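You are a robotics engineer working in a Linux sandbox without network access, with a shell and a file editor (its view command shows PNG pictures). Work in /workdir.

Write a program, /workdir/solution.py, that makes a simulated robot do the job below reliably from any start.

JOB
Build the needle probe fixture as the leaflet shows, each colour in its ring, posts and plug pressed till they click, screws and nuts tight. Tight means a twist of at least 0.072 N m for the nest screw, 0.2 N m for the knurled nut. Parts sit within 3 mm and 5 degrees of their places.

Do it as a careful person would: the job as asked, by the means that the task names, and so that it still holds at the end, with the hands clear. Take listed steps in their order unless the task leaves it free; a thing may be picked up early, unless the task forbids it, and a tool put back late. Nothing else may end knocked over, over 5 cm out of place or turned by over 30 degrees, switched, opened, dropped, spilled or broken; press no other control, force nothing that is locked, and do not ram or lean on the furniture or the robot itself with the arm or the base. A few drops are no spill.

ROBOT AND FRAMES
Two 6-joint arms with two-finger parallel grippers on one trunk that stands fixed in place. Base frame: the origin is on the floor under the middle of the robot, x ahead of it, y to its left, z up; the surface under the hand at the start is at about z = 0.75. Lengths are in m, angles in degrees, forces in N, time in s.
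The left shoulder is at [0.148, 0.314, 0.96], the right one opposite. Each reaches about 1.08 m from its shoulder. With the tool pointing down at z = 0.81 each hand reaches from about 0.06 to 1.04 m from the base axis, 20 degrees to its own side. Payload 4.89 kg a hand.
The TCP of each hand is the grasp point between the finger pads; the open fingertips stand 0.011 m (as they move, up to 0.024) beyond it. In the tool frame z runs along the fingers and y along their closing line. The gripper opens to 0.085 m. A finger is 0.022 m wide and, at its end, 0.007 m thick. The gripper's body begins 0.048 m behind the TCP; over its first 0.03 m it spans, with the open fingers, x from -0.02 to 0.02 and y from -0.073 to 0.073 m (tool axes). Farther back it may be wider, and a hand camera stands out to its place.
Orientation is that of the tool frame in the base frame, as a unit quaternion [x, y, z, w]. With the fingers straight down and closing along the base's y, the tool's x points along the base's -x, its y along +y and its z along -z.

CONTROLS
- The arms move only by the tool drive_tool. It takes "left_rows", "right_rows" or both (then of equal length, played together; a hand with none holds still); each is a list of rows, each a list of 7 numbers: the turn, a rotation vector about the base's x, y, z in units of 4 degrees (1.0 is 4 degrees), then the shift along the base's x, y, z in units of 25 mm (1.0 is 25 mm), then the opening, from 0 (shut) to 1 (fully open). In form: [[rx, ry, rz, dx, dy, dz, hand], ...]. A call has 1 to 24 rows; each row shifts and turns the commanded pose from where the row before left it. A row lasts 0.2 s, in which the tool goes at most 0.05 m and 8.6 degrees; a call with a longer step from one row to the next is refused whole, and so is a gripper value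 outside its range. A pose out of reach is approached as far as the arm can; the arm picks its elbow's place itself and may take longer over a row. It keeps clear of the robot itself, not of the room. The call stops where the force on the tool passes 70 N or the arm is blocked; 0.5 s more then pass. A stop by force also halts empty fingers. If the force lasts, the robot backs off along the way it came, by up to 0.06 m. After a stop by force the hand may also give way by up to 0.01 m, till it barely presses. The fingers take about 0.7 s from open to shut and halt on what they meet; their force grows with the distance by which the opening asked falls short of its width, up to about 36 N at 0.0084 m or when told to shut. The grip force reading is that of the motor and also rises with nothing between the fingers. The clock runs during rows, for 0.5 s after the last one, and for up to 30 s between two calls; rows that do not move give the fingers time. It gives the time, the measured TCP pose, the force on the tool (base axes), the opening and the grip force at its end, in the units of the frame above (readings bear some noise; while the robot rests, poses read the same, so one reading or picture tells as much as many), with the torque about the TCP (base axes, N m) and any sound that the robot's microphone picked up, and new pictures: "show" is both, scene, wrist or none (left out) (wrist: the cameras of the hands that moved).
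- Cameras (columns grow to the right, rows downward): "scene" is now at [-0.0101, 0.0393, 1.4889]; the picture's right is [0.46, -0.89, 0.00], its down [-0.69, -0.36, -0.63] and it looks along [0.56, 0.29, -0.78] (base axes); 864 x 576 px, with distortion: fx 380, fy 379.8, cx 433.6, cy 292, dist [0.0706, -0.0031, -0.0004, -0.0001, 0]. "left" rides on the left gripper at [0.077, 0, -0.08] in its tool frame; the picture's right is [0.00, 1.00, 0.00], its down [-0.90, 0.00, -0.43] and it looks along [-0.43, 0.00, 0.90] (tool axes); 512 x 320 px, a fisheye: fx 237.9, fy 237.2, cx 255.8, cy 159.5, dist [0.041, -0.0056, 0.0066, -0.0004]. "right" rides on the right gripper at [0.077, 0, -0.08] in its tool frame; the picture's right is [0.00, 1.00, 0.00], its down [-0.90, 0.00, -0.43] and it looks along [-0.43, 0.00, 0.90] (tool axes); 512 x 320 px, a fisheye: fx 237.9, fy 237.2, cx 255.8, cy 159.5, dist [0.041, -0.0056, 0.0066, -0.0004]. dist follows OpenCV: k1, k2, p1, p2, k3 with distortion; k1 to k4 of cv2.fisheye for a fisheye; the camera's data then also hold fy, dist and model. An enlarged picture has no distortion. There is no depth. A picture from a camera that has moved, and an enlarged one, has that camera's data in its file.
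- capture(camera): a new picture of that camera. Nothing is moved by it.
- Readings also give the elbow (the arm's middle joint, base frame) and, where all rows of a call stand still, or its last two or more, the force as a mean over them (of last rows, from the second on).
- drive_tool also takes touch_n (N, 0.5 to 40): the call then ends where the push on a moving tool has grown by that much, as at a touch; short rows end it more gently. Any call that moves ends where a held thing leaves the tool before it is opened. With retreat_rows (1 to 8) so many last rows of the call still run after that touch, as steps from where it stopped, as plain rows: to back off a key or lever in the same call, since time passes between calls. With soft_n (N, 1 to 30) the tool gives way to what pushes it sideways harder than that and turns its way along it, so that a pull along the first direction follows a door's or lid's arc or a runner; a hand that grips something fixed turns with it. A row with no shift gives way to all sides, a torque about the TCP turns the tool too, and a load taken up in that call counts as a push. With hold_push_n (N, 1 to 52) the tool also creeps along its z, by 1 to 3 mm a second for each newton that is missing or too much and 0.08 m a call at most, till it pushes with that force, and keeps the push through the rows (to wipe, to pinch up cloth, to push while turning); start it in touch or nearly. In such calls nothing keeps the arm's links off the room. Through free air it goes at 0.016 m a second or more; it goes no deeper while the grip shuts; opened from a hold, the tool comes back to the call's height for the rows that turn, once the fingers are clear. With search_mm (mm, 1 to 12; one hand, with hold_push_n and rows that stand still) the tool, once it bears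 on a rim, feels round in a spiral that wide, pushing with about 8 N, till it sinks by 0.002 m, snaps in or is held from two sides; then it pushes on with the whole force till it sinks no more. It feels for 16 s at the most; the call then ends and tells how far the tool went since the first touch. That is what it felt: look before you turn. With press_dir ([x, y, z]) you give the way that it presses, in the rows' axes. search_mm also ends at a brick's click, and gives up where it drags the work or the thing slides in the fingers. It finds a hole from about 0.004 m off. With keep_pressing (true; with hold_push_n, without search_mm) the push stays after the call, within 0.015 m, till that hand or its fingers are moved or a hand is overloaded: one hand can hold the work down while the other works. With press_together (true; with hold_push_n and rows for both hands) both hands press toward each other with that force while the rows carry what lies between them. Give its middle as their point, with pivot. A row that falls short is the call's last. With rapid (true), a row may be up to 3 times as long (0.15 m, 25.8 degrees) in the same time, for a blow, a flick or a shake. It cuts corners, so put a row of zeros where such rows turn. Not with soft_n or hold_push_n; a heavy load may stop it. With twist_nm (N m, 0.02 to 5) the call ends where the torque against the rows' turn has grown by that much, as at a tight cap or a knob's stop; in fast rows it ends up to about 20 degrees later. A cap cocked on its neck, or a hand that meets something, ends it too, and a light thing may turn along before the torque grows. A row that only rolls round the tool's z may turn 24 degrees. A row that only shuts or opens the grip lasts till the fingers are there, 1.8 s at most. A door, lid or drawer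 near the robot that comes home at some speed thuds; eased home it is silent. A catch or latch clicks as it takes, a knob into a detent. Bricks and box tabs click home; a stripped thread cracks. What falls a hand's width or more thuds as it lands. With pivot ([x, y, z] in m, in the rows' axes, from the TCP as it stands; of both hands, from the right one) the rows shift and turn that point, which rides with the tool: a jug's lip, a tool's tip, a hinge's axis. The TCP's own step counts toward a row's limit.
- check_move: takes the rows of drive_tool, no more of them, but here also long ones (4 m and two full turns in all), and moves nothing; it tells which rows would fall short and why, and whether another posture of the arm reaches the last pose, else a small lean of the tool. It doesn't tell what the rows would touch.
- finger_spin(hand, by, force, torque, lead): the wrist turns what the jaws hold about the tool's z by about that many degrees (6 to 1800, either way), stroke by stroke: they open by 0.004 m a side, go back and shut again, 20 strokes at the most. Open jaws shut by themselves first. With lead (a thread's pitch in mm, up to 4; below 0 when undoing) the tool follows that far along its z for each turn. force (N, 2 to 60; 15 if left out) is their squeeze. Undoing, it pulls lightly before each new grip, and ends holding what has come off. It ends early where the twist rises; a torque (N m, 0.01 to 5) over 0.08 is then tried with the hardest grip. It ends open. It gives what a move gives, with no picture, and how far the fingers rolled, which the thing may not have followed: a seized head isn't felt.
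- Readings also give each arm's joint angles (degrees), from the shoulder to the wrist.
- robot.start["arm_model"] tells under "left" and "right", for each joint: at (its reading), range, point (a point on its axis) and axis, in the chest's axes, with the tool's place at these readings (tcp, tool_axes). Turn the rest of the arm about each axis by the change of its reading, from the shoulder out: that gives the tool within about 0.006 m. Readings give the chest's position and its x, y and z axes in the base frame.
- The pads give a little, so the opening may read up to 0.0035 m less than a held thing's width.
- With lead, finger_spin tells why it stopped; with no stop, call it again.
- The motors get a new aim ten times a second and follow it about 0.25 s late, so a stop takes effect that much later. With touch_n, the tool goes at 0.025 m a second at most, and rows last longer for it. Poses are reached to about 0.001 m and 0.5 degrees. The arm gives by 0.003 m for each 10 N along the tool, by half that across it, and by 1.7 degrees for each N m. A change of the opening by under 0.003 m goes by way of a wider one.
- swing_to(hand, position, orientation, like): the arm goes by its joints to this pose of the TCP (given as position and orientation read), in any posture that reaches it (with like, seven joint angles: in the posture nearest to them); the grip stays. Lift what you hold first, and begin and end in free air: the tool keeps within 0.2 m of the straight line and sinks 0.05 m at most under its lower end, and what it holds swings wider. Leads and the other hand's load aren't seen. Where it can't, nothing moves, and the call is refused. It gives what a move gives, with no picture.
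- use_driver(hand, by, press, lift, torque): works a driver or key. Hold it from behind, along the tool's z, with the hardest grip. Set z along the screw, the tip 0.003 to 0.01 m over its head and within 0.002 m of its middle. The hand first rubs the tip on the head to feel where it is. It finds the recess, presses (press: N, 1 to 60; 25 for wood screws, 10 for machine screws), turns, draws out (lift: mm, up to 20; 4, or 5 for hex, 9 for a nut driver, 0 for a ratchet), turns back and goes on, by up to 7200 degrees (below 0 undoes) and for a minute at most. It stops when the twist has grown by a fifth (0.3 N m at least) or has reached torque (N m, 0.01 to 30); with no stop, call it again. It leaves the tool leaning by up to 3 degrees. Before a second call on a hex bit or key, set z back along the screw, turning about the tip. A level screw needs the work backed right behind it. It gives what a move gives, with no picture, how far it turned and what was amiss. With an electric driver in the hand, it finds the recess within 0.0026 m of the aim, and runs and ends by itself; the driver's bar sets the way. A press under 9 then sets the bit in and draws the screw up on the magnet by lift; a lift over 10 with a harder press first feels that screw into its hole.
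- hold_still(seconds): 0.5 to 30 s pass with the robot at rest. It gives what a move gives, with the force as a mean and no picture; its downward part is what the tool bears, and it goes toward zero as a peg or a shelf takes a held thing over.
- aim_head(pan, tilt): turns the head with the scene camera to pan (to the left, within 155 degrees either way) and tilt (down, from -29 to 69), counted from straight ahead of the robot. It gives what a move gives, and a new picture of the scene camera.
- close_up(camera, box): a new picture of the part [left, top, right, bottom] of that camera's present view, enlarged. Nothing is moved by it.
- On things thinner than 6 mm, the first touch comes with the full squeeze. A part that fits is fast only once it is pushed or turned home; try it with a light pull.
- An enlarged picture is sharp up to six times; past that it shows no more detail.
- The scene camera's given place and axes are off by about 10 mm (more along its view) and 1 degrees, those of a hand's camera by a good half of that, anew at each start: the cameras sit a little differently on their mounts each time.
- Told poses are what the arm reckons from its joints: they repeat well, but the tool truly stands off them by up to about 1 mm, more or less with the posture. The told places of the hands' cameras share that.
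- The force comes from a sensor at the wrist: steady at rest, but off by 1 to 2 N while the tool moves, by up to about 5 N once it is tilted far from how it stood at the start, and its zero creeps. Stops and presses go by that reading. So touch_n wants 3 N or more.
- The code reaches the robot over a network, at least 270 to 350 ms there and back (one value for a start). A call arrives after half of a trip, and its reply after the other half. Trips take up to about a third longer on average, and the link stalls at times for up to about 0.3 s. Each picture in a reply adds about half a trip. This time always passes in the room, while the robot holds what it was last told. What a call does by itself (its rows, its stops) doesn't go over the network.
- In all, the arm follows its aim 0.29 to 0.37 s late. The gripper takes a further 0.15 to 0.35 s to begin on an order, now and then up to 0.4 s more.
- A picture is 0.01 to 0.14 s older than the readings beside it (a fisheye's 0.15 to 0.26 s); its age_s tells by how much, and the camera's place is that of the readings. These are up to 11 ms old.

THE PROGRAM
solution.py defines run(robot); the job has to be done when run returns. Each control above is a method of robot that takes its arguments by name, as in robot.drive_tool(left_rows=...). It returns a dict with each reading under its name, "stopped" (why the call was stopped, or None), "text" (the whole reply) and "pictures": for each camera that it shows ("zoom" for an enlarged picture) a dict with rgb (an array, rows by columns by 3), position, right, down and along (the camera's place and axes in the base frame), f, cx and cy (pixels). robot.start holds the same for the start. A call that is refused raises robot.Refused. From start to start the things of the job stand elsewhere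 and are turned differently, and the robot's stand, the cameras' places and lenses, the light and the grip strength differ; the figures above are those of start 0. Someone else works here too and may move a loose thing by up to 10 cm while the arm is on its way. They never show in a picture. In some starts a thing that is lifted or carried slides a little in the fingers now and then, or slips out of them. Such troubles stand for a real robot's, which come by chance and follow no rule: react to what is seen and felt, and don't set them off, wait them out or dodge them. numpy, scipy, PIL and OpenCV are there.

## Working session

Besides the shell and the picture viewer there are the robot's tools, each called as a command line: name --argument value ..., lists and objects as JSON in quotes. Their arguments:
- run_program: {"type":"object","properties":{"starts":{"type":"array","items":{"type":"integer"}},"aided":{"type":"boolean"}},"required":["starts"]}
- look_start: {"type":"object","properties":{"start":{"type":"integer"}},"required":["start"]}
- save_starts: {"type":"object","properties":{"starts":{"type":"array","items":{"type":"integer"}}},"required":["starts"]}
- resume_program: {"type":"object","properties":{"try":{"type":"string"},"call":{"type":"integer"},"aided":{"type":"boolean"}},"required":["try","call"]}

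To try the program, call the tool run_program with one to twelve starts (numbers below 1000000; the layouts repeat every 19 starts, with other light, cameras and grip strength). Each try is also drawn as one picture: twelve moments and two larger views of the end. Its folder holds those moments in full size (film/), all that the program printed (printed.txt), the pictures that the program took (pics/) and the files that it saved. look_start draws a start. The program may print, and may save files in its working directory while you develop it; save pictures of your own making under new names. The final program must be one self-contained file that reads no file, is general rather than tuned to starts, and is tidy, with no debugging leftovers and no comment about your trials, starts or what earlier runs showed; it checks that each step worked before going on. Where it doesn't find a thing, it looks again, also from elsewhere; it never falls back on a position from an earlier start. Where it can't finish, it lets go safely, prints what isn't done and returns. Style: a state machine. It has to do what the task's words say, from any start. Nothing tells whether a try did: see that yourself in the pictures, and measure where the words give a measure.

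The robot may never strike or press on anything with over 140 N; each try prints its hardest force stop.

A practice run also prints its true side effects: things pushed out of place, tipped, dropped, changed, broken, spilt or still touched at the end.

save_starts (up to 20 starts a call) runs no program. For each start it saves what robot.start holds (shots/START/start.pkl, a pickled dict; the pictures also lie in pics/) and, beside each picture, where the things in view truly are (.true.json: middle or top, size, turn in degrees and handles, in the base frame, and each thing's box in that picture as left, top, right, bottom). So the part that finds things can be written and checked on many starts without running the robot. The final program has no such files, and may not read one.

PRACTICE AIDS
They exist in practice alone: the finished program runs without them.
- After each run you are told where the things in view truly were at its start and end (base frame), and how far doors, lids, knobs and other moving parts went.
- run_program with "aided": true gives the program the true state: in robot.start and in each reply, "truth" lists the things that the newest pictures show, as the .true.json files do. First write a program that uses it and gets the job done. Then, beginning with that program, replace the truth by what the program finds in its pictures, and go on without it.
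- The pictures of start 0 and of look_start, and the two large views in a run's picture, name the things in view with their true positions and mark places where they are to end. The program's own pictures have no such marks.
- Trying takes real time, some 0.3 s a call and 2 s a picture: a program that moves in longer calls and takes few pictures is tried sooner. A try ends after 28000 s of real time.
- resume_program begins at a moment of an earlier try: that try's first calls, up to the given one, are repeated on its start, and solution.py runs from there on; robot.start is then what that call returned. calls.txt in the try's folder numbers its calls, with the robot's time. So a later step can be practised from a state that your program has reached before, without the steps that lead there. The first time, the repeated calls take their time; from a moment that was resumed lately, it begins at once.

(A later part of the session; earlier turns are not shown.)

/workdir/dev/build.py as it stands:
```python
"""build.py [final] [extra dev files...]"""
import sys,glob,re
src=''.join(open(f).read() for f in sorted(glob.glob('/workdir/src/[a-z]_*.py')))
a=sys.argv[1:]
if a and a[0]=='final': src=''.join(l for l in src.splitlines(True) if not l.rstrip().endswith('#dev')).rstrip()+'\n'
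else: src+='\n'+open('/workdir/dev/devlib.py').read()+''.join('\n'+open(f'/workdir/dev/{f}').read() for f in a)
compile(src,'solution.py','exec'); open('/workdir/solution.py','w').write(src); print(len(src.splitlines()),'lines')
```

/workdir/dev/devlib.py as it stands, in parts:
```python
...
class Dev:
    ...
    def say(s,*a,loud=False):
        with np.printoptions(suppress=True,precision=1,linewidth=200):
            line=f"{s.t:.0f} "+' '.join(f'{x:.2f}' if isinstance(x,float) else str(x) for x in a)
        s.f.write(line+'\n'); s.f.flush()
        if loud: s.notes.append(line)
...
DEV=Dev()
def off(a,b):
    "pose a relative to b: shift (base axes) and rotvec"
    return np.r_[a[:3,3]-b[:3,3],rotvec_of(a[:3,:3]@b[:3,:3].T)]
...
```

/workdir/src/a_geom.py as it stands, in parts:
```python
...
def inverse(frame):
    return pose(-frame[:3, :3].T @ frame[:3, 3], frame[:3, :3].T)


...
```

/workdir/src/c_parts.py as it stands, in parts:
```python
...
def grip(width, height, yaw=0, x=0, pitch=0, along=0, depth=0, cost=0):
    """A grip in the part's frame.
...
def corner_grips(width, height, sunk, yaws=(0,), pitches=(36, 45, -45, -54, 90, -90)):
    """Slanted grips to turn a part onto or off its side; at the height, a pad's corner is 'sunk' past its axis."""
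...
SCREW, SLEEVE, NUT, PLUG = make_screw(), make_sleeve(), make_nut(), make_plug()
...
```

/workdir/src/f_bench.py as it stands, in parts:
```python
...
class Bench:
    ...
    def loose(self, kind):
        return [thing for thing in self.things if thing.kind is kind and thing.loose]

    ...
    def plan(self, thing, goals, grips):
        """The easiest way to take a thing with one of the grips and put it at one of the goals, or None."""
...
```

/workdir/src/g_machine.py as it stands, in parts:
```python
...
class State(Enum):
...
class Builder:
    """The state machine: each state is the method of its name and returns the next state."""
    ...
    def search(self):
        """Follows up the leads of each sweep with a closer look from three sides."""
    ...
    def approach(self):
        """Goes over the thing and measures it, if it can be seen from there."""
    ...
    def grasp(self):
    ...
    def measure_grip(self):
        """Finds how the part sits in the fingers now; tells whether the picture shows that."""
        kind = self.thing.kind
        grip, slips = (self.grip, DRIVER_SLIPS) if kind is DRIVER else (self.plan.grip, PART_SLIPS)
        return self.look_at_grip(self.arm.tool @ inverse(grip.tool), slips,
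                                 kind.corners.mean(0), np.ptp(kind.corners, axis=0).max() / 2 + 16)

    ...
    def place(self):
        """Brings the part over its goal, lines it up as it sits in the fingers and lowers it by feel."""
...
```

View /workdir/runs/032_start308/film.png

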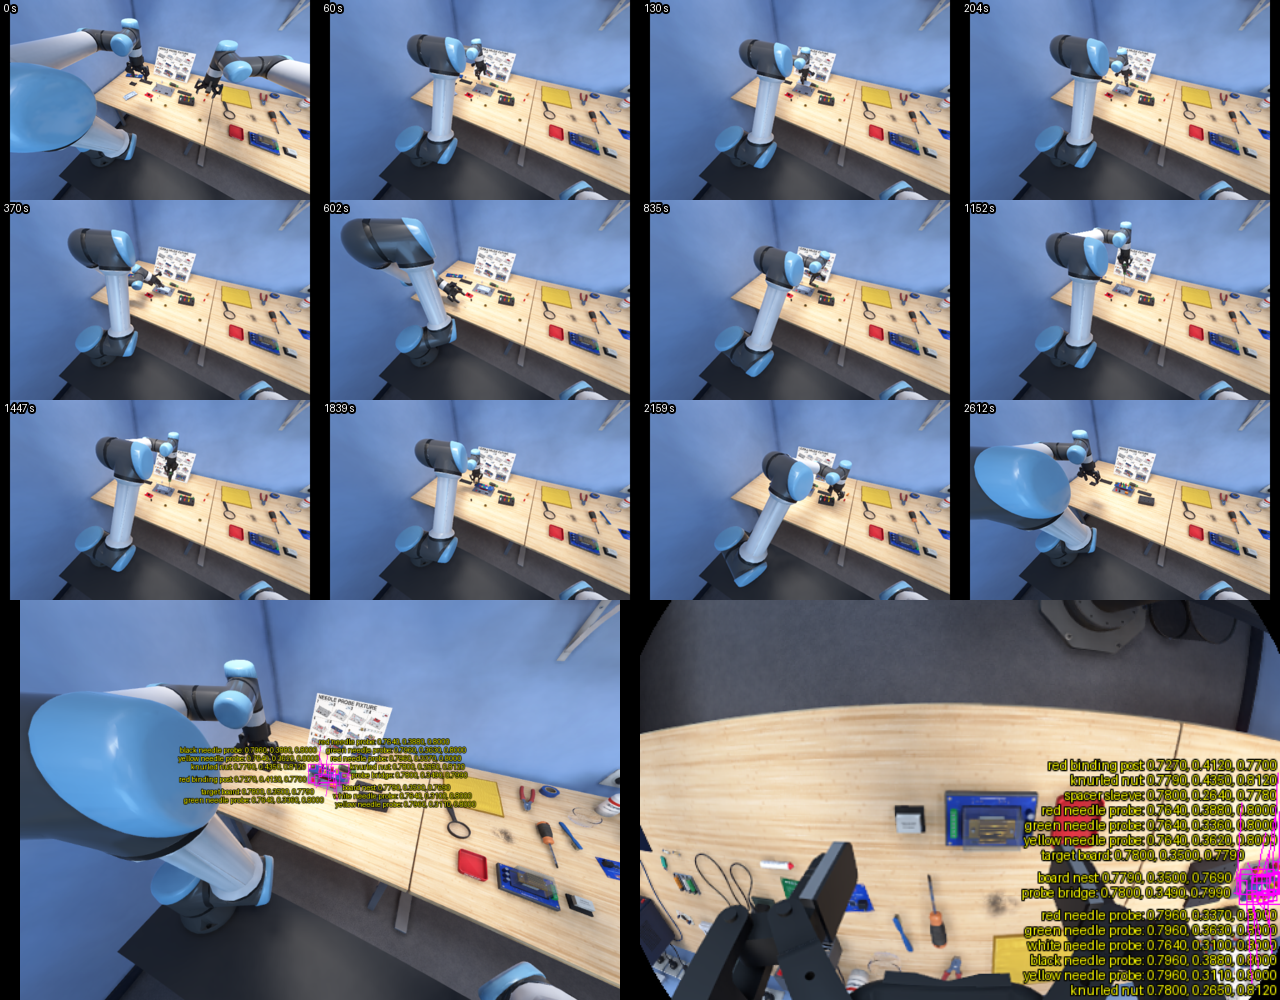

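```bash
cd /workdir/dev; cat tr.sh; bash tr.sh 032_start308 408 612 "cand|pic|held" 170 | head -120
```

```text
awk -v a=$2 -v b=$3 '$1>=a && $1<=b' /workdir/runs/$1/trace.txt | sed -E 's/ +/ /g; s/ M\[[^]]*\]//; s/; cmd now.*//; s/stopped in row/row/' | grep -vE "${4:-zzz}" | cut -c1-${5:-150}
408 . [771.6 204. 879.4] y-80 l12 w85.2 g0.0 F[-0.5, -0.3, 0.1] 
408 found screw 1 [770.9 198.5 754.8] 78.63
408 CHOOSE 2 screw
408 APPROACH 2 screw
408 plan 25.63 aside True tool [771.6 190.8 776.8] 94.79 [-0.6 -0.1 0. ] goal 90.00 [ 0. -0. 0.]
433 . [771.5 190.2 865.6] y95 l1 w85.2 g0.0 F[0.0, 0.8, 0.1] 
434 . [771.5 190.3 865.6] y95 l0 w85.2 g0.0 F[0.1, 0.6, 0.1] 
434 seen 0.49 [ 0.5 -0.3 0. 0. 0. 3.1]
434 GRASP 2 screw
437 . [771.4 190.4 866.5] y98 l1 w85.2 g0.1 F[-0.3, 0.3, -0.3] 
439 . [771.5 190.3 866.6] y98 l1 w23.1 g0.1 F[-0.2, 0.4, -0.4] 
444 . [771.9 190.3 777.4] y98 l1 w23.1 g0.0 F[-0.1, 0.2, 0.5] 
446 . [771.9 190.3 777.4] y98 l1 w8.8 g31.3 F[-0.1, 0.2, 0.5] 
448 . [771.9 190.6 870.8] y98 l1 w8.8 g31.0 F[0.0, 0.3, -0.3] 
448 PLACE 2 screw
451 . [636.3 323.8 870.4] y90 l0 w8.8 g31.3 F[0.3, -0.3, -0.2] 
451 in hand screw 0.66 [ 0.5 0.8 -0. -0. 0.2 0.1]
453 . [636.1 323.8 870.5] y90 l0 w8.8 g31.0 F[0.3, 0.2, 0.0] 
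460 . [636.4 324.4 777.1] y90 l0 w8.8 g30.9 F[0.1, 0.0, 0.5] row 20 : TOUCH
460 seat screw 0.28
462 . [636.3 324.4 777.1] y90 l0 w13.9 g0.0 F[0.0, 0.3, 0.3] 
464 . [636. 324.5 865.9] y90 l0 w13.9 g0.0 F[-0.1, 0.5, -0.5] 
464 CHOOSE 2 screw
464 APPROACH 2 screw
464 plan 18.78 aside True tool [636. 344.4 777.5] 90.00 [-45. 0. 0.] goal 90.00 [-45. 0. 0.]
468 . [636.2 344.9 867. ] y90 l45 w85.2 g0.2 F[-0.6, -0.6, -1.1] 
468 seen 0.61 [-0.4 1.1 0. -0. 0. -2.4]
468 GRASP 2 screw
472 . [636.9 344.7 867.1] y88 l45 w85.2 g0.1 F[-1.0, -0.2, -0.5] 
474 . [636.9 344.7 867. ] y87 l45 w22.4 g0.1 F[-0.5, -0.6, -1.0] 
478 . [637. 344.9 778.2] y87 l45 w22.4 g0.1 F[-0.8, -0.5, -0.7] 
480 . [637.1 345. 778.3] y87 l45 w8.8 g30.7 F[-0.8, -0.6, -0.6] 
483 . [636.4 344.6 871. ] y87 l45 w8.8 g31.0 F[-0.6, -0.5, -1.3] 
483 PLACE 2 screw
485 . [524. 344.6 871.7] y90 l45 w8.8 g31.0 F[-0.3, -0.2, -0.9] 
485 in hand screw 0.53 [-0.7 0. 0.9 -0.1 0.2 0.1]
487 . [524. 344.5 872.9] y90 l45 w8.8 g30.6 F[-0.4, -0.4, -0.9] 
494 . [524.5 344.6 777.7] y90 l45 w8.8 g30.6 F[-0.6, -0.1, -0.3] row 21 : TOUCH
494 seat screw -0.94
496 . [524.5 344.6 777.7] y90 l45 w13.6 g0.0 F[-0.9, -0.2, -0.6] 
498 . [524. 344.5 867.5] y90 l45 w13.6 g0.0 F[-0.7, -0.2, -1.5] 
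498 CHOOSE 2 screw
498 APPROACH 2 screw
498 plan 18.56 aside True tool [524. 346.6 776.6] 90.00 [-50. 0. 0.] goal 90.00 [-50. 0. 0.]
500 . [524.6 346.8 865.7] y90 l50 w85.2 g0.0 F[-1.0, -0.3, -1.1] 
500 seen 0.55 [-0. 0.7 0. 0. -0. -0.5]
500 GRASP 2 screw
504 . [524. 345. 867.] y89 l45 w85.2 g0.1 F[-0.6, -0.1, -0.8] 
506 . [523.9 344.9 867.1] y89 l45 w23.1 g0.0 F[-1.0, 0.0, -1.0] 
510 . [523.8 344.8 777.7] y89 l45 w23.1 g0.1 F[-0.6, -0.2, -0.1] 
512 . [523.8 344.9 777.8] y89 l45 w0.0 g24.8 F[-0.8, 0.1, 0.0] 
512 grasp failed screw 0.31 0.00
514 . [523.9 344.9 777.8] y89 l45 w22.8 g0.1 F[-1.0, -0.4, -0.4] 
516 . [523.5 344.9 866.9] y89 l45 w22.8 g0.1 F[-0.4, -0.3, -1.1] 
516 CHOOSE 2 screw
516 SEARCH 2 screw
522 . [482.8 331.1 959.2] y-0 l12 w85.2 g0.0 F[-0.1, 0.9, 0.0] 
526 . [517.9 293. 957.6] y80 l12 w85.2 g0.0 F[0.2, 1.0, 0.3] 
533 . [515.4 373.7 957.8] y-80 l12 w85.2 g0.0 F[-0.6, -0.1, 0.0] 
534 . [515.4 373.6 957.8] y-80 l12 w85.2 g0.0 F[-0.6, 0.0, 0.1] 
534 lead [524. 328. 754.3]
540 . [520. 326.4 879.5] y-0 l12 w85.2 g0.1 F[-0.2, 0.6, 0.5] 
545 . [523.6 324.3 879.6] y80 l12 w85.2 g0.2 F[0.3, 0.5, 0.4] 
551 . [524. 330.7 879.6] y-80 l12 w85.2 g0.1 F[-0.6, -0.2, 0.1] 
552 . [523.9 330.8 879.5] y-80 l12 w85.2 g0.1 F[-0.3, 0.0, -0.1] 
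552 found screw 1 [523. 326.8 754.9] 77.78
552 CHOOSE 2 screw
552 APPROACH 2 screw
552 plan 18.07 aside True tool [532.5 337.8 776.7] 49.34 [-37.8 32.4 0. ] goal 90.00 [-50. 0. 0.]
566 . [532.1 337.2 866.4] y49 l50 w85.2 g0.0 F[-0.1, -0.7, -0.9] 
566 seen 0.59 [-0. 0.6 0. -0. -0. -0. ]
566 GRASP 2 screw
568 . [532.4 338.6 866.5] y49 l50 w85.2 g0.1 F[-0.1, -0.5, -1.1] 
571 . [532.4 338.5 866.5] y49 l50 w23.1 g0.2 F[-0.2, -0.5, -1.0] 
576 . [532.5 338.4 776.8] y49 l50 w23.1 g0.0 F[0.3, -0.9, -1.1] 
578 . [532.5 338.4 776.8] y49 l50 w8.8 g30.6 F[0.2, -0.8, -0.8] 
580 . [532.4 338.5 870.7] y49 l50 w8.8 g31.1 F[0.5, -1.0, -1.6] 
580 PLACE 2 screw
584 . [492.2 426.7 869.8] y90 l50 w8.8 g31.0 F[-0.5, -0.6, -0.8] 
584 in hand screw 0.62 [ 0.9 0.2 0.9 0.1 0.6 -0. ]
586 . [492. 427.6 870.9] y90 l49 w8.8 g31.0 F[-0.5, -0.8, -0.9] 
592 . [492.7 427.4 776.2] y90 l49 w8.8 g31.1 F[-0.2, -0.1, 0.2] row 21 : TOUCH
592 seat screw -0.54
594 . [492.7 427.4 776.2] y90 l49 w13.3 g0.0 F[-0.6, -0.5, -0.7] 
596 . [492.3 427.5 866.5] y90 l49 w13.3 g0.1 F[-0.9, -0.6, -1.6] 
596 CHOOSE 2 screw
596 APPROACH 2 screw
596 plan 18.89 aside False tool [492. 430.6 774.2] 90.00 [-60. 0. 0.] goal 89.98 [18. -0. 0.]
599 . [492.1 430.7 863.3] y90 l60 w85.2 g0.0 F[-0.4, -0.8, -1.0] 
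599 seen 0.67 [0.1 0.4 0. 0. 0. 2.8]
599 GRASP 2 screw
602 . [491. 430.1 863.5] y93 l60 w85.2 g0.0 F[-0.3, 0.0, -1.0] 
603 . [491. 430.2 863.6] y93 l60 w22.8 g0.1 F[-0.4, -0.5, -1.2] 
608 . [490.9 430.9 773.7] y93 l60 w22.8 g0.0 F[-0.7, -0.7, -1.3] 
610 . [490.9 430.9 773.8] y93 l60 w0.0 g25.0 F[-0.7, -0.8, -1.0] 
610 grasp failed screw -0.41 0.00
612 . [490.9 430.9 773.8] y93 l60 w22.8 g0.0 F[-0.6, -0.7, -1.1] 
```

```bash
cd /workdir; for s in 316 320; do echo == $s; cut -c1-130 runs/032_start$s/notes.txt | grep -v '^[0-9]* \[\]' | grep -v "stand True"; done
```

```text
== 316
70 cal [  5.5   3.6 -14.8  -0.2   0.5   0.1] [681.7 350.5 750.8] -89.97 0.11
70 stock 24
233   in hand screwdriver 0.66 [-9.5  5.3 10.4 -1.5 -4.1  1.3] [ 97.2   5.3 150.8] [ -0.4   0.4 166.3]
243   in hand screwdriver 0.65 [ 8.   1.3 -5.3 -0.2  3.7  0.2] [105.2   6.7 145.6] [ -1.6  -0.2 167. ]
254   in hand screwdriver 0.65 [-0.3  0.1  0.3 -0.  -0.1  0. ] [105.3   6.8 146.2] [ -1.7  -0.1 167.6]
260   swivelled 38.94 [3.0, 1.5, 3.6]
270   in hand screwdriver 0.64 [24.1 -5.  -0.2  2.   8.1  0.2] [ 25.8  -0.7 180.4] [ -0.6  -0.3 166.4]
274   swivelled 8.92 [3.7, -0.9, 5.6]
283   in hand screwdriver 0.55 [-1.   0.3  0.  -0.   0.3 -0. ] [  3.9   0.2 181.8] [  0.2  -0.4 165.8]
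287   swivelled 1.34 [0.4, 0.3, 6.5]
297   in hand screwdriver 0.57 [ 4.5  0.1  0.  -0.1  2.3 -0. ] [  6.6   0.7 181.7] [ -0.5  -0.4 165.8]
300   swivelled 2.27 [1.6, -0.5, 4.7]
310   in hand screwdriver 0.59 [ 1.8 -0.1 -0.   0.1  0.8 -0. ] [  3.8   0.2 182. ] [  0.2  -0.3 166. ]
376   drive  837.00 [-1.6 -0.2  7.2] -116.91 [-1.1  0.8  0. ] 31.90
431   drive the twist has grown 660.00 [ 0.  -1.   0.7] -35.02 [-1.  -1.1  0. ] 31.90
450   drive the twist has grown 2.00 [-0.4 -1.3  0.7] -51.08 [-1.4 -0.1  0. ] 31.90
463   in hand screwdriver 0.58 [ 0.9  0.7 -0.  -0.3  0.2  0. ] [  4.7   1.  181.6] [  0.6  -0.2 165.7]
467   swivelled 1.64 [1.2, -0.6, 7.2]
476   in hand screwdriver 0.56 [ 4.3  0.9  0.  -0.   1.6 -0. ] [  5.    1.7 181.6] [  0.5  -0.4 165.7]
480   swivelled 1.73 [-0.3, -0.6, 5.2]
490   in hand screwdriver 0.59 [ 3.5  0.4  0.  -0.   1.9 -0. ] [  4.8   1.4 181.6] [  0.4  -0.4 165.7]
494   swivelled 1.65 [1.2, -0.4, 4.6]
503   in hand screwdriver 0.61 [ 3.2 -0.2 -0.   0.1  1.3  0. ] [  4.9   1.2 181.6] [  0.6  -0.4 165.7]
508   swivelled 1.71 [2.1, -0.2, 4.7]
517   in hand screwdriver 0.57 [ 2.3  0.1  0.  -0.2  1.4 -0. ] [  5.    1.4 181.6] [  0.8  -0.3 165.7]
586   drive  847.00 [-0.5 -1.2  7.3] -127.18 [-1.1  1.2  0. ] 31.90
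637   drive the twist has grown 586.00 [-0.1 -0.5  0.9] -132.61 [-1.1  1.   0. ] 31.90
657   drive the twist has grown 3.00 [ 0.4 -0.8  0.8] -53.23 [-2.2 -0.7  0. ] 31.90
658 put back screwdriver
670   in hand screwdriver 0.56 [ 0.5  0.1 -0.   0.   0.2 -0. ] [  5.5   1.4 181.3] [  0.8  -0.4 165.4]
676   swivelled -38.71 [-5.8, -0.1, 8.6]
686   in hand screwdriver 0.67 [-16.7   0.4  14.3  -0.1  -7.6   0.1] [ 88.7   0.9 155.8] [ -1.8  -0.3 165.5]
691   swivelled -8.21 [-6.6, 0.0, 8.0]
701   in hand screwdriver 0.65 [ 0.9 -0.1 -0.7 -0.1 -0.   0.1] [106.2   1.2 143.3] [ -2.8  -0.4 165.8]
720   down [0.5 0.4 1.4 0.8 0.6 0.4] [ 0.5 -1.1 -3.5  0.  -0.2  0.1]
726   driver 0.59 [ 2.   1.6  0.   0.  -0.  -1. ]
1078 nut 2 True 6.51
1290 nut 2 True 6.56
1298   seen 0.39 [-0.8  0.2  0.   0.   0.   0. ]
1354   seat green probe 16.83
1355   seat green probe 16.33
1364   seat green probe 17.23
1369   felt -0.97
1404   seat red probe 17.72
1405   seat red probe 17.42
1448   seat yellow probe 18.11
1582   seat white probe 16.72
1716 review []
== 320
71 cal [-1.8  6.6 -6.2 -0.4 -0.6  0.3] [680.2 348.2 749.8] -90.11 0.07
71 stock 24
238   in hand screwdriver 0.71 [-3.2  1.7  7.  -0.5 -1.9  0.6] [137.6   1.7 114.2] [ -4.9   0.5 169. ]
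249   in hand screwdriver 0.70 [ 0.6  0.1 -0.2 -0.   0.1  0.1] [138.2   1.8 114. ] [ -4.8   0.7 169.3]
259   in hand screwdriver 0.61 [-0.5  0.4  0.8 -0.1 -0.3  0.1] [137.8   2.2 114.9] [ -4.8   0.7 169.5]
267   swivelled 54.33 [1.4, 0.4, 15.2]
276   in hand screwdriver 0.61 [-0.1 -0.9  0.   0.5 -0.3 -0. ] [  1.    0.3 186.7] [ -3.1   0.3 170.6]
342   drive  728.00 [-3.8 -1.9  7.8] -112.59 [-0.8  0.8  0. ] 31.90
398   drive the twist has grown 763.00 [-0.2 -2.6  0.4] -54.51 [-1.1 -0.2  0. ] 31.90
416   drive the twist has grown 3.00 [-1.2 -2.3  0.3] -71.04 [-1.1 -0.   0. ] 31.90
430   in hand screwdriver 0.57 [ 1.7  1.1 -0.  -0.3  0.5  0. ] [  2.7   1.5 186.1] [ -3.    0.2 170.1]
498   drive  838.00 [-3.6 -0.6  7.4] -125.38 [-0.3  1.4  0. ] 31.90
553   drive the twist has grown 601.00 [ 0.3 -3.3  0.5] -50.05 [-1.8 -0.4  0. ] 31.90
569   drive the twist has grown 46.00 [ 0.9 -3.7  0.4] -60.16 [-1.7 -0.6  0. ] 31.90
570 put back screwdriver
582   in hand screwdriver 0.61 [ 3.6  0.8 -0.1 -0.2  1.1  0. ] [  6.2   2.3 185.4] [ -2.7   0.2 169.5]
590   swivelled -54.94 [-1.0, -0.7, 1.6]
600   in hand screwdriver 0.64 [-12.   -2.   19.4   0.3  -8.   -0.6] [123.6  -0.9 125.5] [ -4.7   0.6 165.1]
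605   swivelled -8.59 [-1.8, -0.5, 6.6]
615   in hand screwdriver 0.59 [-1.2  0.2  2.  -0.2 -1.4  0.3] [136.9  -0.2 107.2] [ -4.8   0.3 164.5]
635   down [ 0.7 -1.8  0.5  0.1  0.3  0.1] [ 1.   1.5 -1.9  0.1 -0.1  0. ]
640   driver 0.59 [ 1.2  0.8  0.   0.   0.  -1.4]
821   seat nut 8.14
1001 nut 2 True 4.45
1210 nut 2 True 5.10
1373   seat red probe 16.54
1606 review []
```

```bash
cd /workdir/dev; cat env.py | head -60; bash tr.sh 032_start312 214 232 "cand|pic|held" 200 | head -30;  bash tr.sh 032_start312 306 730 "cand|pic|held| \. \[|lead|CHOOSE|APPROACH|GRASP|PLACE|SEARCH|base" 130
```

```text
import sys,glob,time; sys.path.insert(0,'/workdir/dev')
from show import *
for _f in sorted(glob.glob('/workdir/src/[a-z]_*.py')): exec(compile(open(_f).read(),_f,'exec'))
np.set_printoptions(suppress=True,precision=2,linewidth=200)
class DEV:
    tag=''
    quiet=False
    def say(*a,**k): DEV.quiet or print(*[f'{x:.2f}' if isinstance(x,float) else x for x in a])
    def add(**k): pass
def off(a,b): return np.r_[a[:3,3]-b[:3,3],rotvec_of(a[:3,:3]@b[:3,:3].T)]
def mkpic(l,err=None,gains=None): return Picture(l,(finger_shape(l['w'] if l['w']>1 else l['w']*1000),pose(l['tcp']*1000,l['R'])),l.get('err',np.eye(4)) if err is None else err,l.get('gains',np.ones(3)) if gains is None else gains)
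KINDS={k.name:k for k in [DRIVER,BASE,BLOCK,RACK,NEST,BOARD,BRIDGE,SCREW,SLEEVE,NUT,PLUG,*POSTS.values(),*PROBES.values()]}
def draw(p,items,s=1,screens=(),im=None):
    if im is None: im=cv2.resize(p.rgb,None,fx=s,fy=s,interpolation=cv2.INTER_CUBIC)
    for k,T,*t in items:
        w,px,n=p.outline(k.shape,T); px=px[p.shows(w,screens)]
        for u in px: cv2.circle(im,tuple((((u+.5)*s-.5)*16).round().astype(int).tolist()),10,(0,255,0),-1,cv2.LINE_AA,4)
        if t and len(px): cv2.putText(im,t[0],tuple((px.max(0)*s).astype(int).tolist()),0,0.45,(255,0,255),1)
    return im
def crop(p,k,T,size=200,screens=(),m=1.5):
    c=p.project(k.centre(T)); h=k.radius*p.scale(k.centre(T))*m; s=size/(2*h)
    M=np.array([[s,0,size/2-s*c[0]],[0,s,size/2-s*c[1]]]); im=cv2.warpAffine(p.rgb,M,(size,size),flags=cv2.INTER_CUBIC)
    w,px,n=p.outline(k.shape,T); px=px[p.shows(w,screens)]
    for u in px: cv2.circle(im,tuple(((M@[*u,1])*16).round().astype(int).tolist()),8,(0,255,0),-1,cv2.LINE_AA,4)
    return im
import zlib
def snap(r,t,state=None):
    "a Builder (without robot) as it stood at that time"
    sn=[s for s in data(r)['snaps'] if state is None or s[1]==state]; s=min(sn,key=lambda s:abs(s[0]-t)); d=pickle.loads(zlib.decompress(s[3]))
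    b=Builder.__new__(Builder); b.bench=Bench(); b.arm=Arm.__new__(Arm)
    vars(b).update(d['b']); vars(b.bench).update(d['bench']); vars(b.arm).update(d['arm'])
    ts=b.bench.things=[Thing(KINDS[n],p) for n,p,_ in d['things']]
    for t,x in zip(ts,d['things']): t.loose=x[2]
    b.thing=None if d['thing'] is None else ts[d['thing']]; b.fitted={n:ts[i] for n,i in d['fitted'].items()}
    b.plan=d['plan'] and Plan(d['plan'][0],Grip(*d['plan'][1]),*d['plan'][2:]); b.t=s[0]
    b.grip=d.get('grip') and Grip(*d['grip']); b.bench.trails=defaultdict(list,{KINDS[k]:v if isinstance(v,list) else [v] for k,v in d.get('seen',{}).items()})
    return b
216 . [779.5 350.4 866.1] y90 l0 w58.1 g21.0 F[-0.1, 0.0, -0.9] 
216 in hand nest 0.73 [ 1. -0. 0.7 0.4 0. 0.1]
216 base 0.73 [0. 0.4 0. 0. 0. 0.2]
219 . [779.5 350.4 867. ] y90 l0 w58.1 g21.5 F[0.0, 0.3, -1.2] 
223 . [779.6 351.5 795.2] y90 l0 w33.2 g1.7 F[-0.3, 0.6, -0.5] row 11 : TOUCH
223 seat nest 10.81
225 . [779.5 351.1 794. ] y90 l0 w0.0 g12.4 F[0.0, 0.0, 0.8] row 6 : TOUCH
225 PLACE nest Dropped() [779.5 351.1 794. ]
225 RECOVER 0 nest
227 . [779.6 351. 794.3] y90 l0 w5.5 g0.2 F[0.0, -0.1, 0.7] 
229 . [779.3 351. 866.5] y90 l0 w5.9 g0.0 F[-0.2, 0.5, -0.3] 
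229 CHECK 0 nest
231 . [779.4 351. 866.4] y90 l0 w85.1 g0.0 F[-0.3, 0.1, -0.4] 
231 check nest 0.86 [ 0.3 -0.8 -0.4 0.4 0.1 -0.2]
231 fitted nest True -0.36
231 CHOOSE 0 nest
231 APPROACH 1 screw
231 plan 9.11 aside False tool [706.8 -91. 785.9] -0.00 [ -0. -15. 0.] goal 90.10 [15. 0. -0.]
306 found screw 1 [769.8 -57.5 753.9] 77.80
306 plan 30.36 aside True tool [772.7 -56.3 778.2] -157.34 [ 9.3 -22.3 0. ] goal -90.00 [24. -0. 0.]
315 seen 0.44 [ 0. -0.5 0. -0. 0. -2.1]
334 in hand screw 0.62 [-0.6 0.5 -0.3 0. -0.1 -0.1]
343 seat screw -0.60
347 plan 20.59 aside False tool [620. 126.6 773.2] 90.00 [-60. 0. 0.] goal 89.88 [18. -0. 0.]
357 seen 0.55 [ 0.2 0.1 0. -0. 0. 2.3]
370 grasp failed screw -0.01 0.00
414 found screw 1 [615.5 94.6 753.6] 82.21
414 plan 28.46 aside True tool [610.6 95.7 777.7] -12.59 [ 4.3 19.3 -0. ] goal 90.00 [-24. 0. 0.]
426 seen 0.45 [ 0.3 0.8 0. -0. 0. -1.6]
445 in hand screw 0.60 [ 0.1 -0.1 0.1 -0. 0.4 0.1]
454 seat screw -0.98
458 plan 19.02 aside False tool [508. 313.4 773.2] -90.00 [60. -0. 0.] goal 89.88 [18. -0. 0.]
469 seen 0.59 [-0. 0.2 0. -0. -0. 0.1]
481 grasp failed screw 0.29 0.00
522 found screw 1 [497.6 341.9 753.8] 78.67
522 plan 28.66 aside True tool [494.2 342.4 778.1] -8.96 [ 3.6 23. -0. ] goal 90.00 [-24. 0. 0.]
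536 seen 0.40 [0.4 1.1 0. 0. 0. 4.2]
555 in hand screw 0.61 [ 0.5 -0.3 0.2 -0. -0.1 0.1]
564 seat screw -0.61
568 plan 18.89 aside False tool [492. 409.4 773.2] -90.00 [60. -0. 0.] goal 89.88 [18. -0. 0.]
578 seen 0.61 [-0.1 1. 0. -0. -0. 0.1]
590 grasp failed screw 0.09 0.00
630 found screw 1 [494.2 434.9 753.9] 77.75
630 plan 28.82 aside True tool [491.2 433.9 778.3] 18.47 [-7.7 23. 0. ] goal 90.00 [-24. 0. 0.]
646 seen 0.42 [-0.3 0.1 0. -0. -0. 0.7]
665 in hand screw 0.60 [-0.7 -0. 1.4 -0. -0.1 0.1]
674 seat screw -2.17
678 plan 18.89 aside False tool [492. 393.4 773.2] -90.00 [60. -0. 0.] goal 89.88 [18. -0. 0.]
688 seen 0.62 [ 0. -0.1 0. 0. -0. -0. ]
711 in hand screw 0.60 [ 3.1 -0.3 -0.9 0.1 0.2 -0. ]
720 seat screw 1.32
724 CHECK 2 screw
727 check screw 0.00 [ 0.3 -0.1 -2.4 0. 0.1 -0. ]
```

```bash
cd /workdir/dev; cat resume.py | cut -c1-260; echo; cat x3.py | head -30; cat spoil.py drop.py
```

```text
"""resume.py RUNDIR TIME [STATE] : writes dev/_res.py (add to build.py) and prints the call number"""
import sys,pickle,base64
r=f'/workdir/runs/{sys.argv[1]}'; t=float(sys.argv[2])
sn=[s for s in pickle.load(open(r+'/data.pkl','rb'))['snaps'] if len(sys.argv)<4 or s[1]==sys.argv[3]]
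s=min(sn,key=lambda s:abs(s[0]-t))
calls=[l.split() for l in open(r+'/calls.txt')]
c=min(calls,key=lambda c:abs(float(c[1])-s[0])); i=calls.index(c)
while i+1<len(calls) and calls[i+1][3]=="close_up" and s[1] not in ("CHECK",): i+=1; c=calls[i]
print(s[:3],'call',c)
open('/workdir/dev/_res.py','w').write(f"BLOB={base64.b64encode(s[3])!r}\ndef _run(robot):\n    b=restore(robot,BLOB); b.build(); b.finish()\n")

T0=np.array([[-0.0008228034456824007, -0.9875965175139522, 0.15701096009133833, 891.5453161609987], [-0.005311134732299079, 0.15701311454703085, 0.9875822364279829, 80.09173816017791], [-0.999985557316877, -2.1320296465056035e-05, -0.00537444909733259, 767.3783565192033], [0.0, 0.0, 0.0, 1.0]])

def _ts(self):
    arm,bench=self.arm,self.bench
    bench.walls[:,0]+=(bench.walls[:,2]-bench.table)*.45
    d=self.thing=Thing(DRIVER,T0); bench.things.append(d)
    stand=self.base@pose((0,0,20.5))
    self.plan=bench.plan(d,[stand],[driver_grip(50)])
    arm.opening=WIDE_OPEN; arm.travel(self.plan.tool,self.lane)
    p=arm.look(d.centre(),120); s=recognise(p,DRIVER,d.pose,bench.screens(d)); DEV.add(kind='screwdriver',guess=d.pose,pose=s.pose,q=s.quality)
    DEV.say('seen',s.quality,off(s.pose,d.pose),loud=True)
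    DEV.say(self.grasp(),arm.width,loud=True)
    def shot(t):
        e=arm.tool@inverse(self.grip.tool); DEV.tag=t
        arm.look(apply(e,(0,0,70)),85); DEV.add(kind='screwdriver',guess=e,pose=e,q=0)
    shot('lifted')
    target=self.plan.goal@self.grip.tool
    self.touch_down(target); DEV.say('touch',arm.tool[2,3]-target[2,3],loud=True); shot('touch')
    def swivel(pitch):
        start=arm.aim; pad=apply(start,(0,0,fingertip(33.6)-10)); g=driver_grip(pitch)
        r=rotvec_of((self.plan.goal@g.tool)[:3,:3]@start[:3,:3].T)
        arm.play([shifted(turned(start,r*f,pad),-UP*(1+5*f)) for f in np.linspace(0,1,16)])
        DEV.say('swivel',arm.width,arm.stop,loud=True)
        self.note_grip(g._replace(tool=inverse(self.plan.goal)@arm.tool)); shot('swivelled')
        arm.move(shifted(arm.aim,UP*15),step=5); shot('up')
    swivel(0)
    head=self.goal[:3,3]+UP*19
    arm.move(shifted(self.plan.goal,head+UP*6-stand[:3,3])@self.grip.tool,step=10); shot('over')
    for i in range(3):
        r=self.robot.use_driver(hand='left',by=2400,press=10,torque=0.16); arm.read(r); arm.aim=arm.tool
def _spoil(b,t,done=set()):
    h=int(b.robot.start['left_position'][0]*1e4)
    if b.aside or b.number in done or (b.number+h)%5: return t
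    done.add(b.number); d=2.6*compass(7)[(h+b.number)%7]; DEV.say('spoil',b.step.kind.name,d,loud=True)
    return shifted(t,d)
DEV.spoil=_spoil
# practice only: lets go of parts on the way, to exercise the recovery
_place=Builder.place
def _drop_place(b,done=set()):
    h=int(b.robot.start['left_position'][0]*1e4)+int(b.robot.start['pictures']['scene']['f']*100)
    if b.number not in done and not b.aside and DROPS(b.number,h):
        done.add(b.number); rng=np.random.default_rng(h+b.number); arm=b.arm
        P=[arm.aim]*2+path(arm.aim,raised(b.plan.goal@b.grip.tool,arm.load),30); n=int(rng.uniform(0,1)*max(len(P)-4,1))
        P=(P+[P[-1]]*3)[:n+7]; w=arm.width+4; arm.load,arm.load_width=(),None
        arm.play(P,[0]*n+[w]*(len(P)-n)); raise Dropped('mine')
    return _place(b)
Builder.place=_drop_place
_build=Builder.build
def _go_on(b):
    while True:
        _build(b)
        if b.number in b.fitted or not b.bench.things or b.step.kind in (NEST,BRIDGE,SLEEVE): break
        DEV.say('GAVE UP',b.number,b.step.kind.name,loud=True); b.put_back()
        b.fitted[b.number]=t=Thing(SCREW,b.base@pose((0,0,-30))); t.loose=False; b.bench.things.append(t); DEV.first=State.CHOOSE
Builder.build=_go_on
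MOST_TRIES=9
DROPS=lambda n,h: n in (2,5,8,9,11,14,17,18) or n==(0,3,6)[h%3]
```

```bash
cd /workdir/dev; cat > x5.py <<'EOF'
def _exp(self):
    arm,bench=self.arm,self.bench
    home=self.thing.pose
    for rep in range(3):
      for h,p in ((11.5,18),(12,33),(10.5,18),(11.5,25),(13.8,18)):
        t=self.thing; g=corner_grips(8.8,h,2.9,pitches=(p,))
        bench.failed_tools=[]; bench.missed_places=[]
        self.make_plan=lambda: bench.plan(t,[home],g) or bench.plan(t,[home],SCREW.grips)
        self.aside=True; self.tries[self.number]=0
        s=self.approach()
        if s is State.GRASP: s=self.grasp()
        DEV.say('TRY',h,p,self.plan and self.plan.grip is g[0],s.name,loud=True)
        if s is State.PLACE:
            self.measure_grip(); DEV.say('   slip',off(inverse(self.grip.tool),inverse(self.plan.grip.tool)),loud=True)
            self.place()
        else:
            self.search(); self.thing=bench.loose(SCREW)[0]
        if time.time()-DEV.t0>700: return State.END
    return State.END
Builder.park=_exp
_restore=restore
def restore(r,b):
    b=_restore(r,b); DEV.first=State.PARK; return b
EOF
python3 resume.py 032_start312 458 APPROACH; python3 build.py x5.py _res.py
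```

```text
(458.0, 'APPROACH', 2) call ['156', '458.0', 's', 'drive_tool']
2141 lines
```

resume_program --try "032_start312" --call 156

```text
start 312: the program ran to its end; ended at 1006 s after 215 calls; force stops 0; side effects: none; picture: runs/033_start312/film.png
truly, at the start (base frame, m): board nest middle [0.506, 0.466, 0.756], turned 157.0 degrees; target board middle [0.667, 0.745, 0.758], turned -40.0 degrees; probe bridge middle [0.531, 0.467, 0.769], turned -26.0 degrees; red needle probe middle [0.756, 0.128, 0.783], turned -88.0 degrees; yellow needle probe middle [0.715, 0.091, 0.783], turned -88.0 degrees; green needle probe middle [0.759, 0.056, 0.783], turned -88.0 degrees; white needle probe middle [0.713, 0.163, 0.783], turned -88.0 degrees; black needle probe middle [0.717, 0.055, 0.783], turned -88.0 degrees; green needle probe middle [0.755, 0.164, 0.783], turned -88.0 degrees; red needle probe middle [0.714, 0.127, 0.783], turned -88.0 degrees; yellow needle probe middle [0.757, 0.092, 0.783], turned -88.0 degrees; spacer sleeve middle [0.661, 0.303, 0.765], turned 154.0 degrees; spacer sleeve middle [0.881, 0.361, 0.765], turned 109.0 degrees; nest screw middle [0.707, -0.092, 0.758], turned -177.0 degrees; knurled nut middle [0.601, 0.32, 0.757], turned -20.0 degrees; knurled nut middle [0.743, -0.067, 0.757], turned 92.0 degrees
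truly, at the end (base frame, m): board nest middle [0.78, 0.349, 0.769], turned -90.0 degrees; target board middle [0.667, 0.745, 0.758], turned -40.0 degrees; probe bridge middle [0.542, 0.219, 0.756], turned 0.0 degrees; red needle probe middle [0.756, 0.128, 0.783], turned -88.0 degrees; yellow needle probe middle [0.715, 0.091, 0.783], turned -88.0 degrees; green needle probe middle [0.759, 0.056, 0.783], turned -88.0 degrees; white needle probe middle [0.713, 0.163, 0.783], turned -88.0 degrees; black needle probe middle [0.717, 0.055, 0.783], turned -88.0 degrees; green needle probe middle [0.755, 0.164, 0.783], turned -88.0 degrees; red needle probe middle [0.714, 0.127, 0.783], turned -88.0 degrees; yellow needle probe middle [0.757, 0.092, 0.783], turned -88.0 degrees; spacer sleeve middle [0.661, 0.303, 0.765], turned 154.0 degrees; spacer sleeve middle [0.881, 0.361, 0.765], turned 109.0 degrees; nest screw middle [0.78, 0.406, 0.77], turned -86.0 degrees; nest screw middle [0.509, 0.335, 0.753], turned -178.0 degrees; knurled nut middle [0.601, 0.32, 0.757], turned -20.0 degrees
Not done: fit the screw, tighten the screws, fit the board, fit the sleeve, fit the sleeve, fit the bridge, fit the nut, fit the nut, fit the black probe, fit the green probe, fit the red probe, fit the yellow probe, fit the red probe, fit the yellow probe, fit the green probe, fit the white probe, fit the plug, fit the black post, fit the red post
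sim 1006 real 726 cpu 71
```

```bash
cd /workdir/dev; cat ../runs/033_start312/notes.txt; bash tr.sh 033_start312 458 520 "cand|held" 150; cat p7.py
```

```text
482 TRY 11.50 18 True PLACE
482    slip [ 0.3  0.6  0.5 -0.2 -0.1  0.1]
513 TRY 12 33 True PLACE
513    slip [ 0.5 -0.1  0.4 -0.   0.3  0. ]
545 TRY 10.50 18 True PLACE
545    slip [ 0.5  0.4  0.8  0.1  0.2 -0. ]
576 TRY 11.50 25 True PLACE
576    slip [ 0.6  0.2  0.7 -0.1  0.5  0. ]
604 grasp failed screw 0.29 0.00
608 TRY 13.80 18 True CHOOSE
645 found screw 1 [508.7 337.4 754.1] 76.38
678 TRY 11.50 18 True PLACE
678    slip [ 0.8 -0.2  1.3  0.  -0.  -0. ]
712 TRY 12 33 True PLACE
712    slip [ 0.8  0.   0.8  0.2  0.1 -0.1]
744 TRY 10.50 18 True PLACE
744    slip [ 0.7  0.5  1.1 -0.3  0.1  0.1]
775 TRY 11.50 25 True PLACE
775    slip [ 0.2  0.3  0.3  0.2 -0.  -0.1]
804 grasp failed screw 0.99 0.00
808 TRY 13.80 18 True CHOOSE
845 found screw 1 [507.4 352.5 753.8] 78.30
884 TRY 11.50 18 True PLACE
884    slip [ 0.3 -0.4  0.4  0.   0.3 -0. ]
923 TRY 12 33 True PLACE
923    slip [ 0.4  0.2  0.4  0.2  0.1 -0.1]
954 TRY 10.50 18 True PLACE
954    slip [ 0.6  0.2  1.   0.3 -0.1 -0.1]
986 TRY 11.50 25 True PLACE
986    slip [ 0.7  0.8  0.8 -0.3  0.1  0.1]
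458 . [507.7 329.1 869.1] y90 l24 w13.6 g0.1 F[0.4, -0.6, -1.8] 
458 PARK 2 screw
458 plan 18.00 aside True tool [508. 315.7 772.7] -90.00 [60. -0. 0.] goal -90.00 [60. -0. 0.]
465 . [508. 319.8 871.5] y-40 l36 w85.1 g0.0 F[-1.0, 1.1, 1.0] 
468 . [507.9 316.2 862.8] y-90 l60 w85.1 g0.0 F[-1.8, 2.5, 0.9] 
468 pic 0 PARK screw
468 seen 0.58 [-0. 0.4 0. 0. 0. -0. ]
470 . [508. 316.2 863.7] y-90 l60 w85.1 g0.1 F[-1.9, 2.5, 0.9] 
472 . [508. 316.2 863.7] y-90 l60 w23.1 g0.1 F[-1.5, 2.6, 0.8] 
478 . [508.6 316.5 772.9] y-90 l60 w23.1 g0.0 F[-2.1, 2.3, 1.4] 
479 . [508.6 316.5 772.8] y-90 l60 w8.8 g21.6 F[-2.0, 2.7, 1.7] 
482 . [507.3 316.3 867. ] y-90 l60 w8.8 g21.5 F[-2.1, 2.6, 0.8] 
482 TRY 11.50 18 True PLACE
482 pic 1 PARK screw
482 in hand screw 0.71 [ 0.3 0.6 0.5 -0.2 -0.1 0.1]
482 slip [ 0.3 0.6 0.5 -0.2 -0.1 0.1]
484 . [508.9 314.8 867.8] y-90 l60 w8.8 g21.4 F[-2.1, 2.5, 0.7] 
484 pic 2 PARK screw
484 in hand screw 0.71 [ 0.3 0.2 0.5 -0.2 -0.1 0.1]
487 . [507.7 314.6 867.7] y-90 l60 w8.8 g22.1 F[-1.6, 3.2, 1.0] 
493 . [507.4 315.4 772.8] y-90 l60 w8.8 g21.6 F[-1.4, 2.4, 1.5] row 20 : TOUCH
493 seat screw 0.10
495 . [507.3 315.4 772.8] y-90 l60 w13.6 g0.0 F[-1.8, 2.6, 1.2] 
497 . [507. 315.2 863.4] y-90 l60 w14.1 g0.1 F[-2.0, 2.8, 0.6] 
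497 plan 18.60 aside True tool [508. 321.3 776.1] -90.00 [45. -0. 0.] goal -90.00 [45. -0. 0.]
500 . [508.4 321. 867.1] y-90 l45 w85.1 g0.0 F[-1.7, 2.0, 0.6] 
500 pic 3 PARK screw
500 seen 0.54 [-0.9 -0.4 0. -0. 0. -0.9]
502 . [507.1 321.2 866.9] y-91 l45 w85.1 g0.0 F[-1.5, 2.2, 1.0] 
504 . [507.1 320.9 866.8] y-91 l45 w23.1 g0.0 F[-1.6, 2.2, 1.2] 
509 . [506.8 320.9 776.9] y-91 l45 w23.1 g0.1 F[-1.7, 2.3, 0.8] 
511 . [506.8 320.9 776.9] y-91 l45 w8.8 g22.0 F[-1.6, 2.3, 0.8] 
513 . [506.5 320.8 872. ] y-91 l45 w8.8 g21.4 F[-1.5, 2.1, 0.3] 
513 TRY 12 33 True PLACE
513 pic 4 PARK screw
513 in hand screw 0.58 [ 0.5 -0.1 0.4 -0. 0.3 0. ]
513 slip [ 0.5 -0.1 0.4 -0. 0.3 0. ]
516 . [508.4 321.5 871. ] y-90 l45 w8.8 g21.4 F[-1.6, 2.0, 0.8] 
516 pic 5 PARK screw
516 in hand screw 0.58 [ 0.4 0. 0.3 0. 0.3 -0. ]
518 . [508. 320.4 871.1] y-90 l45 w8.8 g22.1 F[-1.8, 2.0, 0.6] 
from env import *
L=load(sys.argv[1]); idx=eval(sys.argv[2]) if len(sys.argv)>2 else range(len(L)); S=int(sys.argv[3]) if len(sys.argv)>3 else 384
tile([lab(draw(mkpic(L[i]),[(KINDS[L[i]['kind']],L[i]['pose'])] if 'kind' in L[i] else [],S/512),f"{i} {L[i]['tag']}",.5) for i in idx],1536//S)
```

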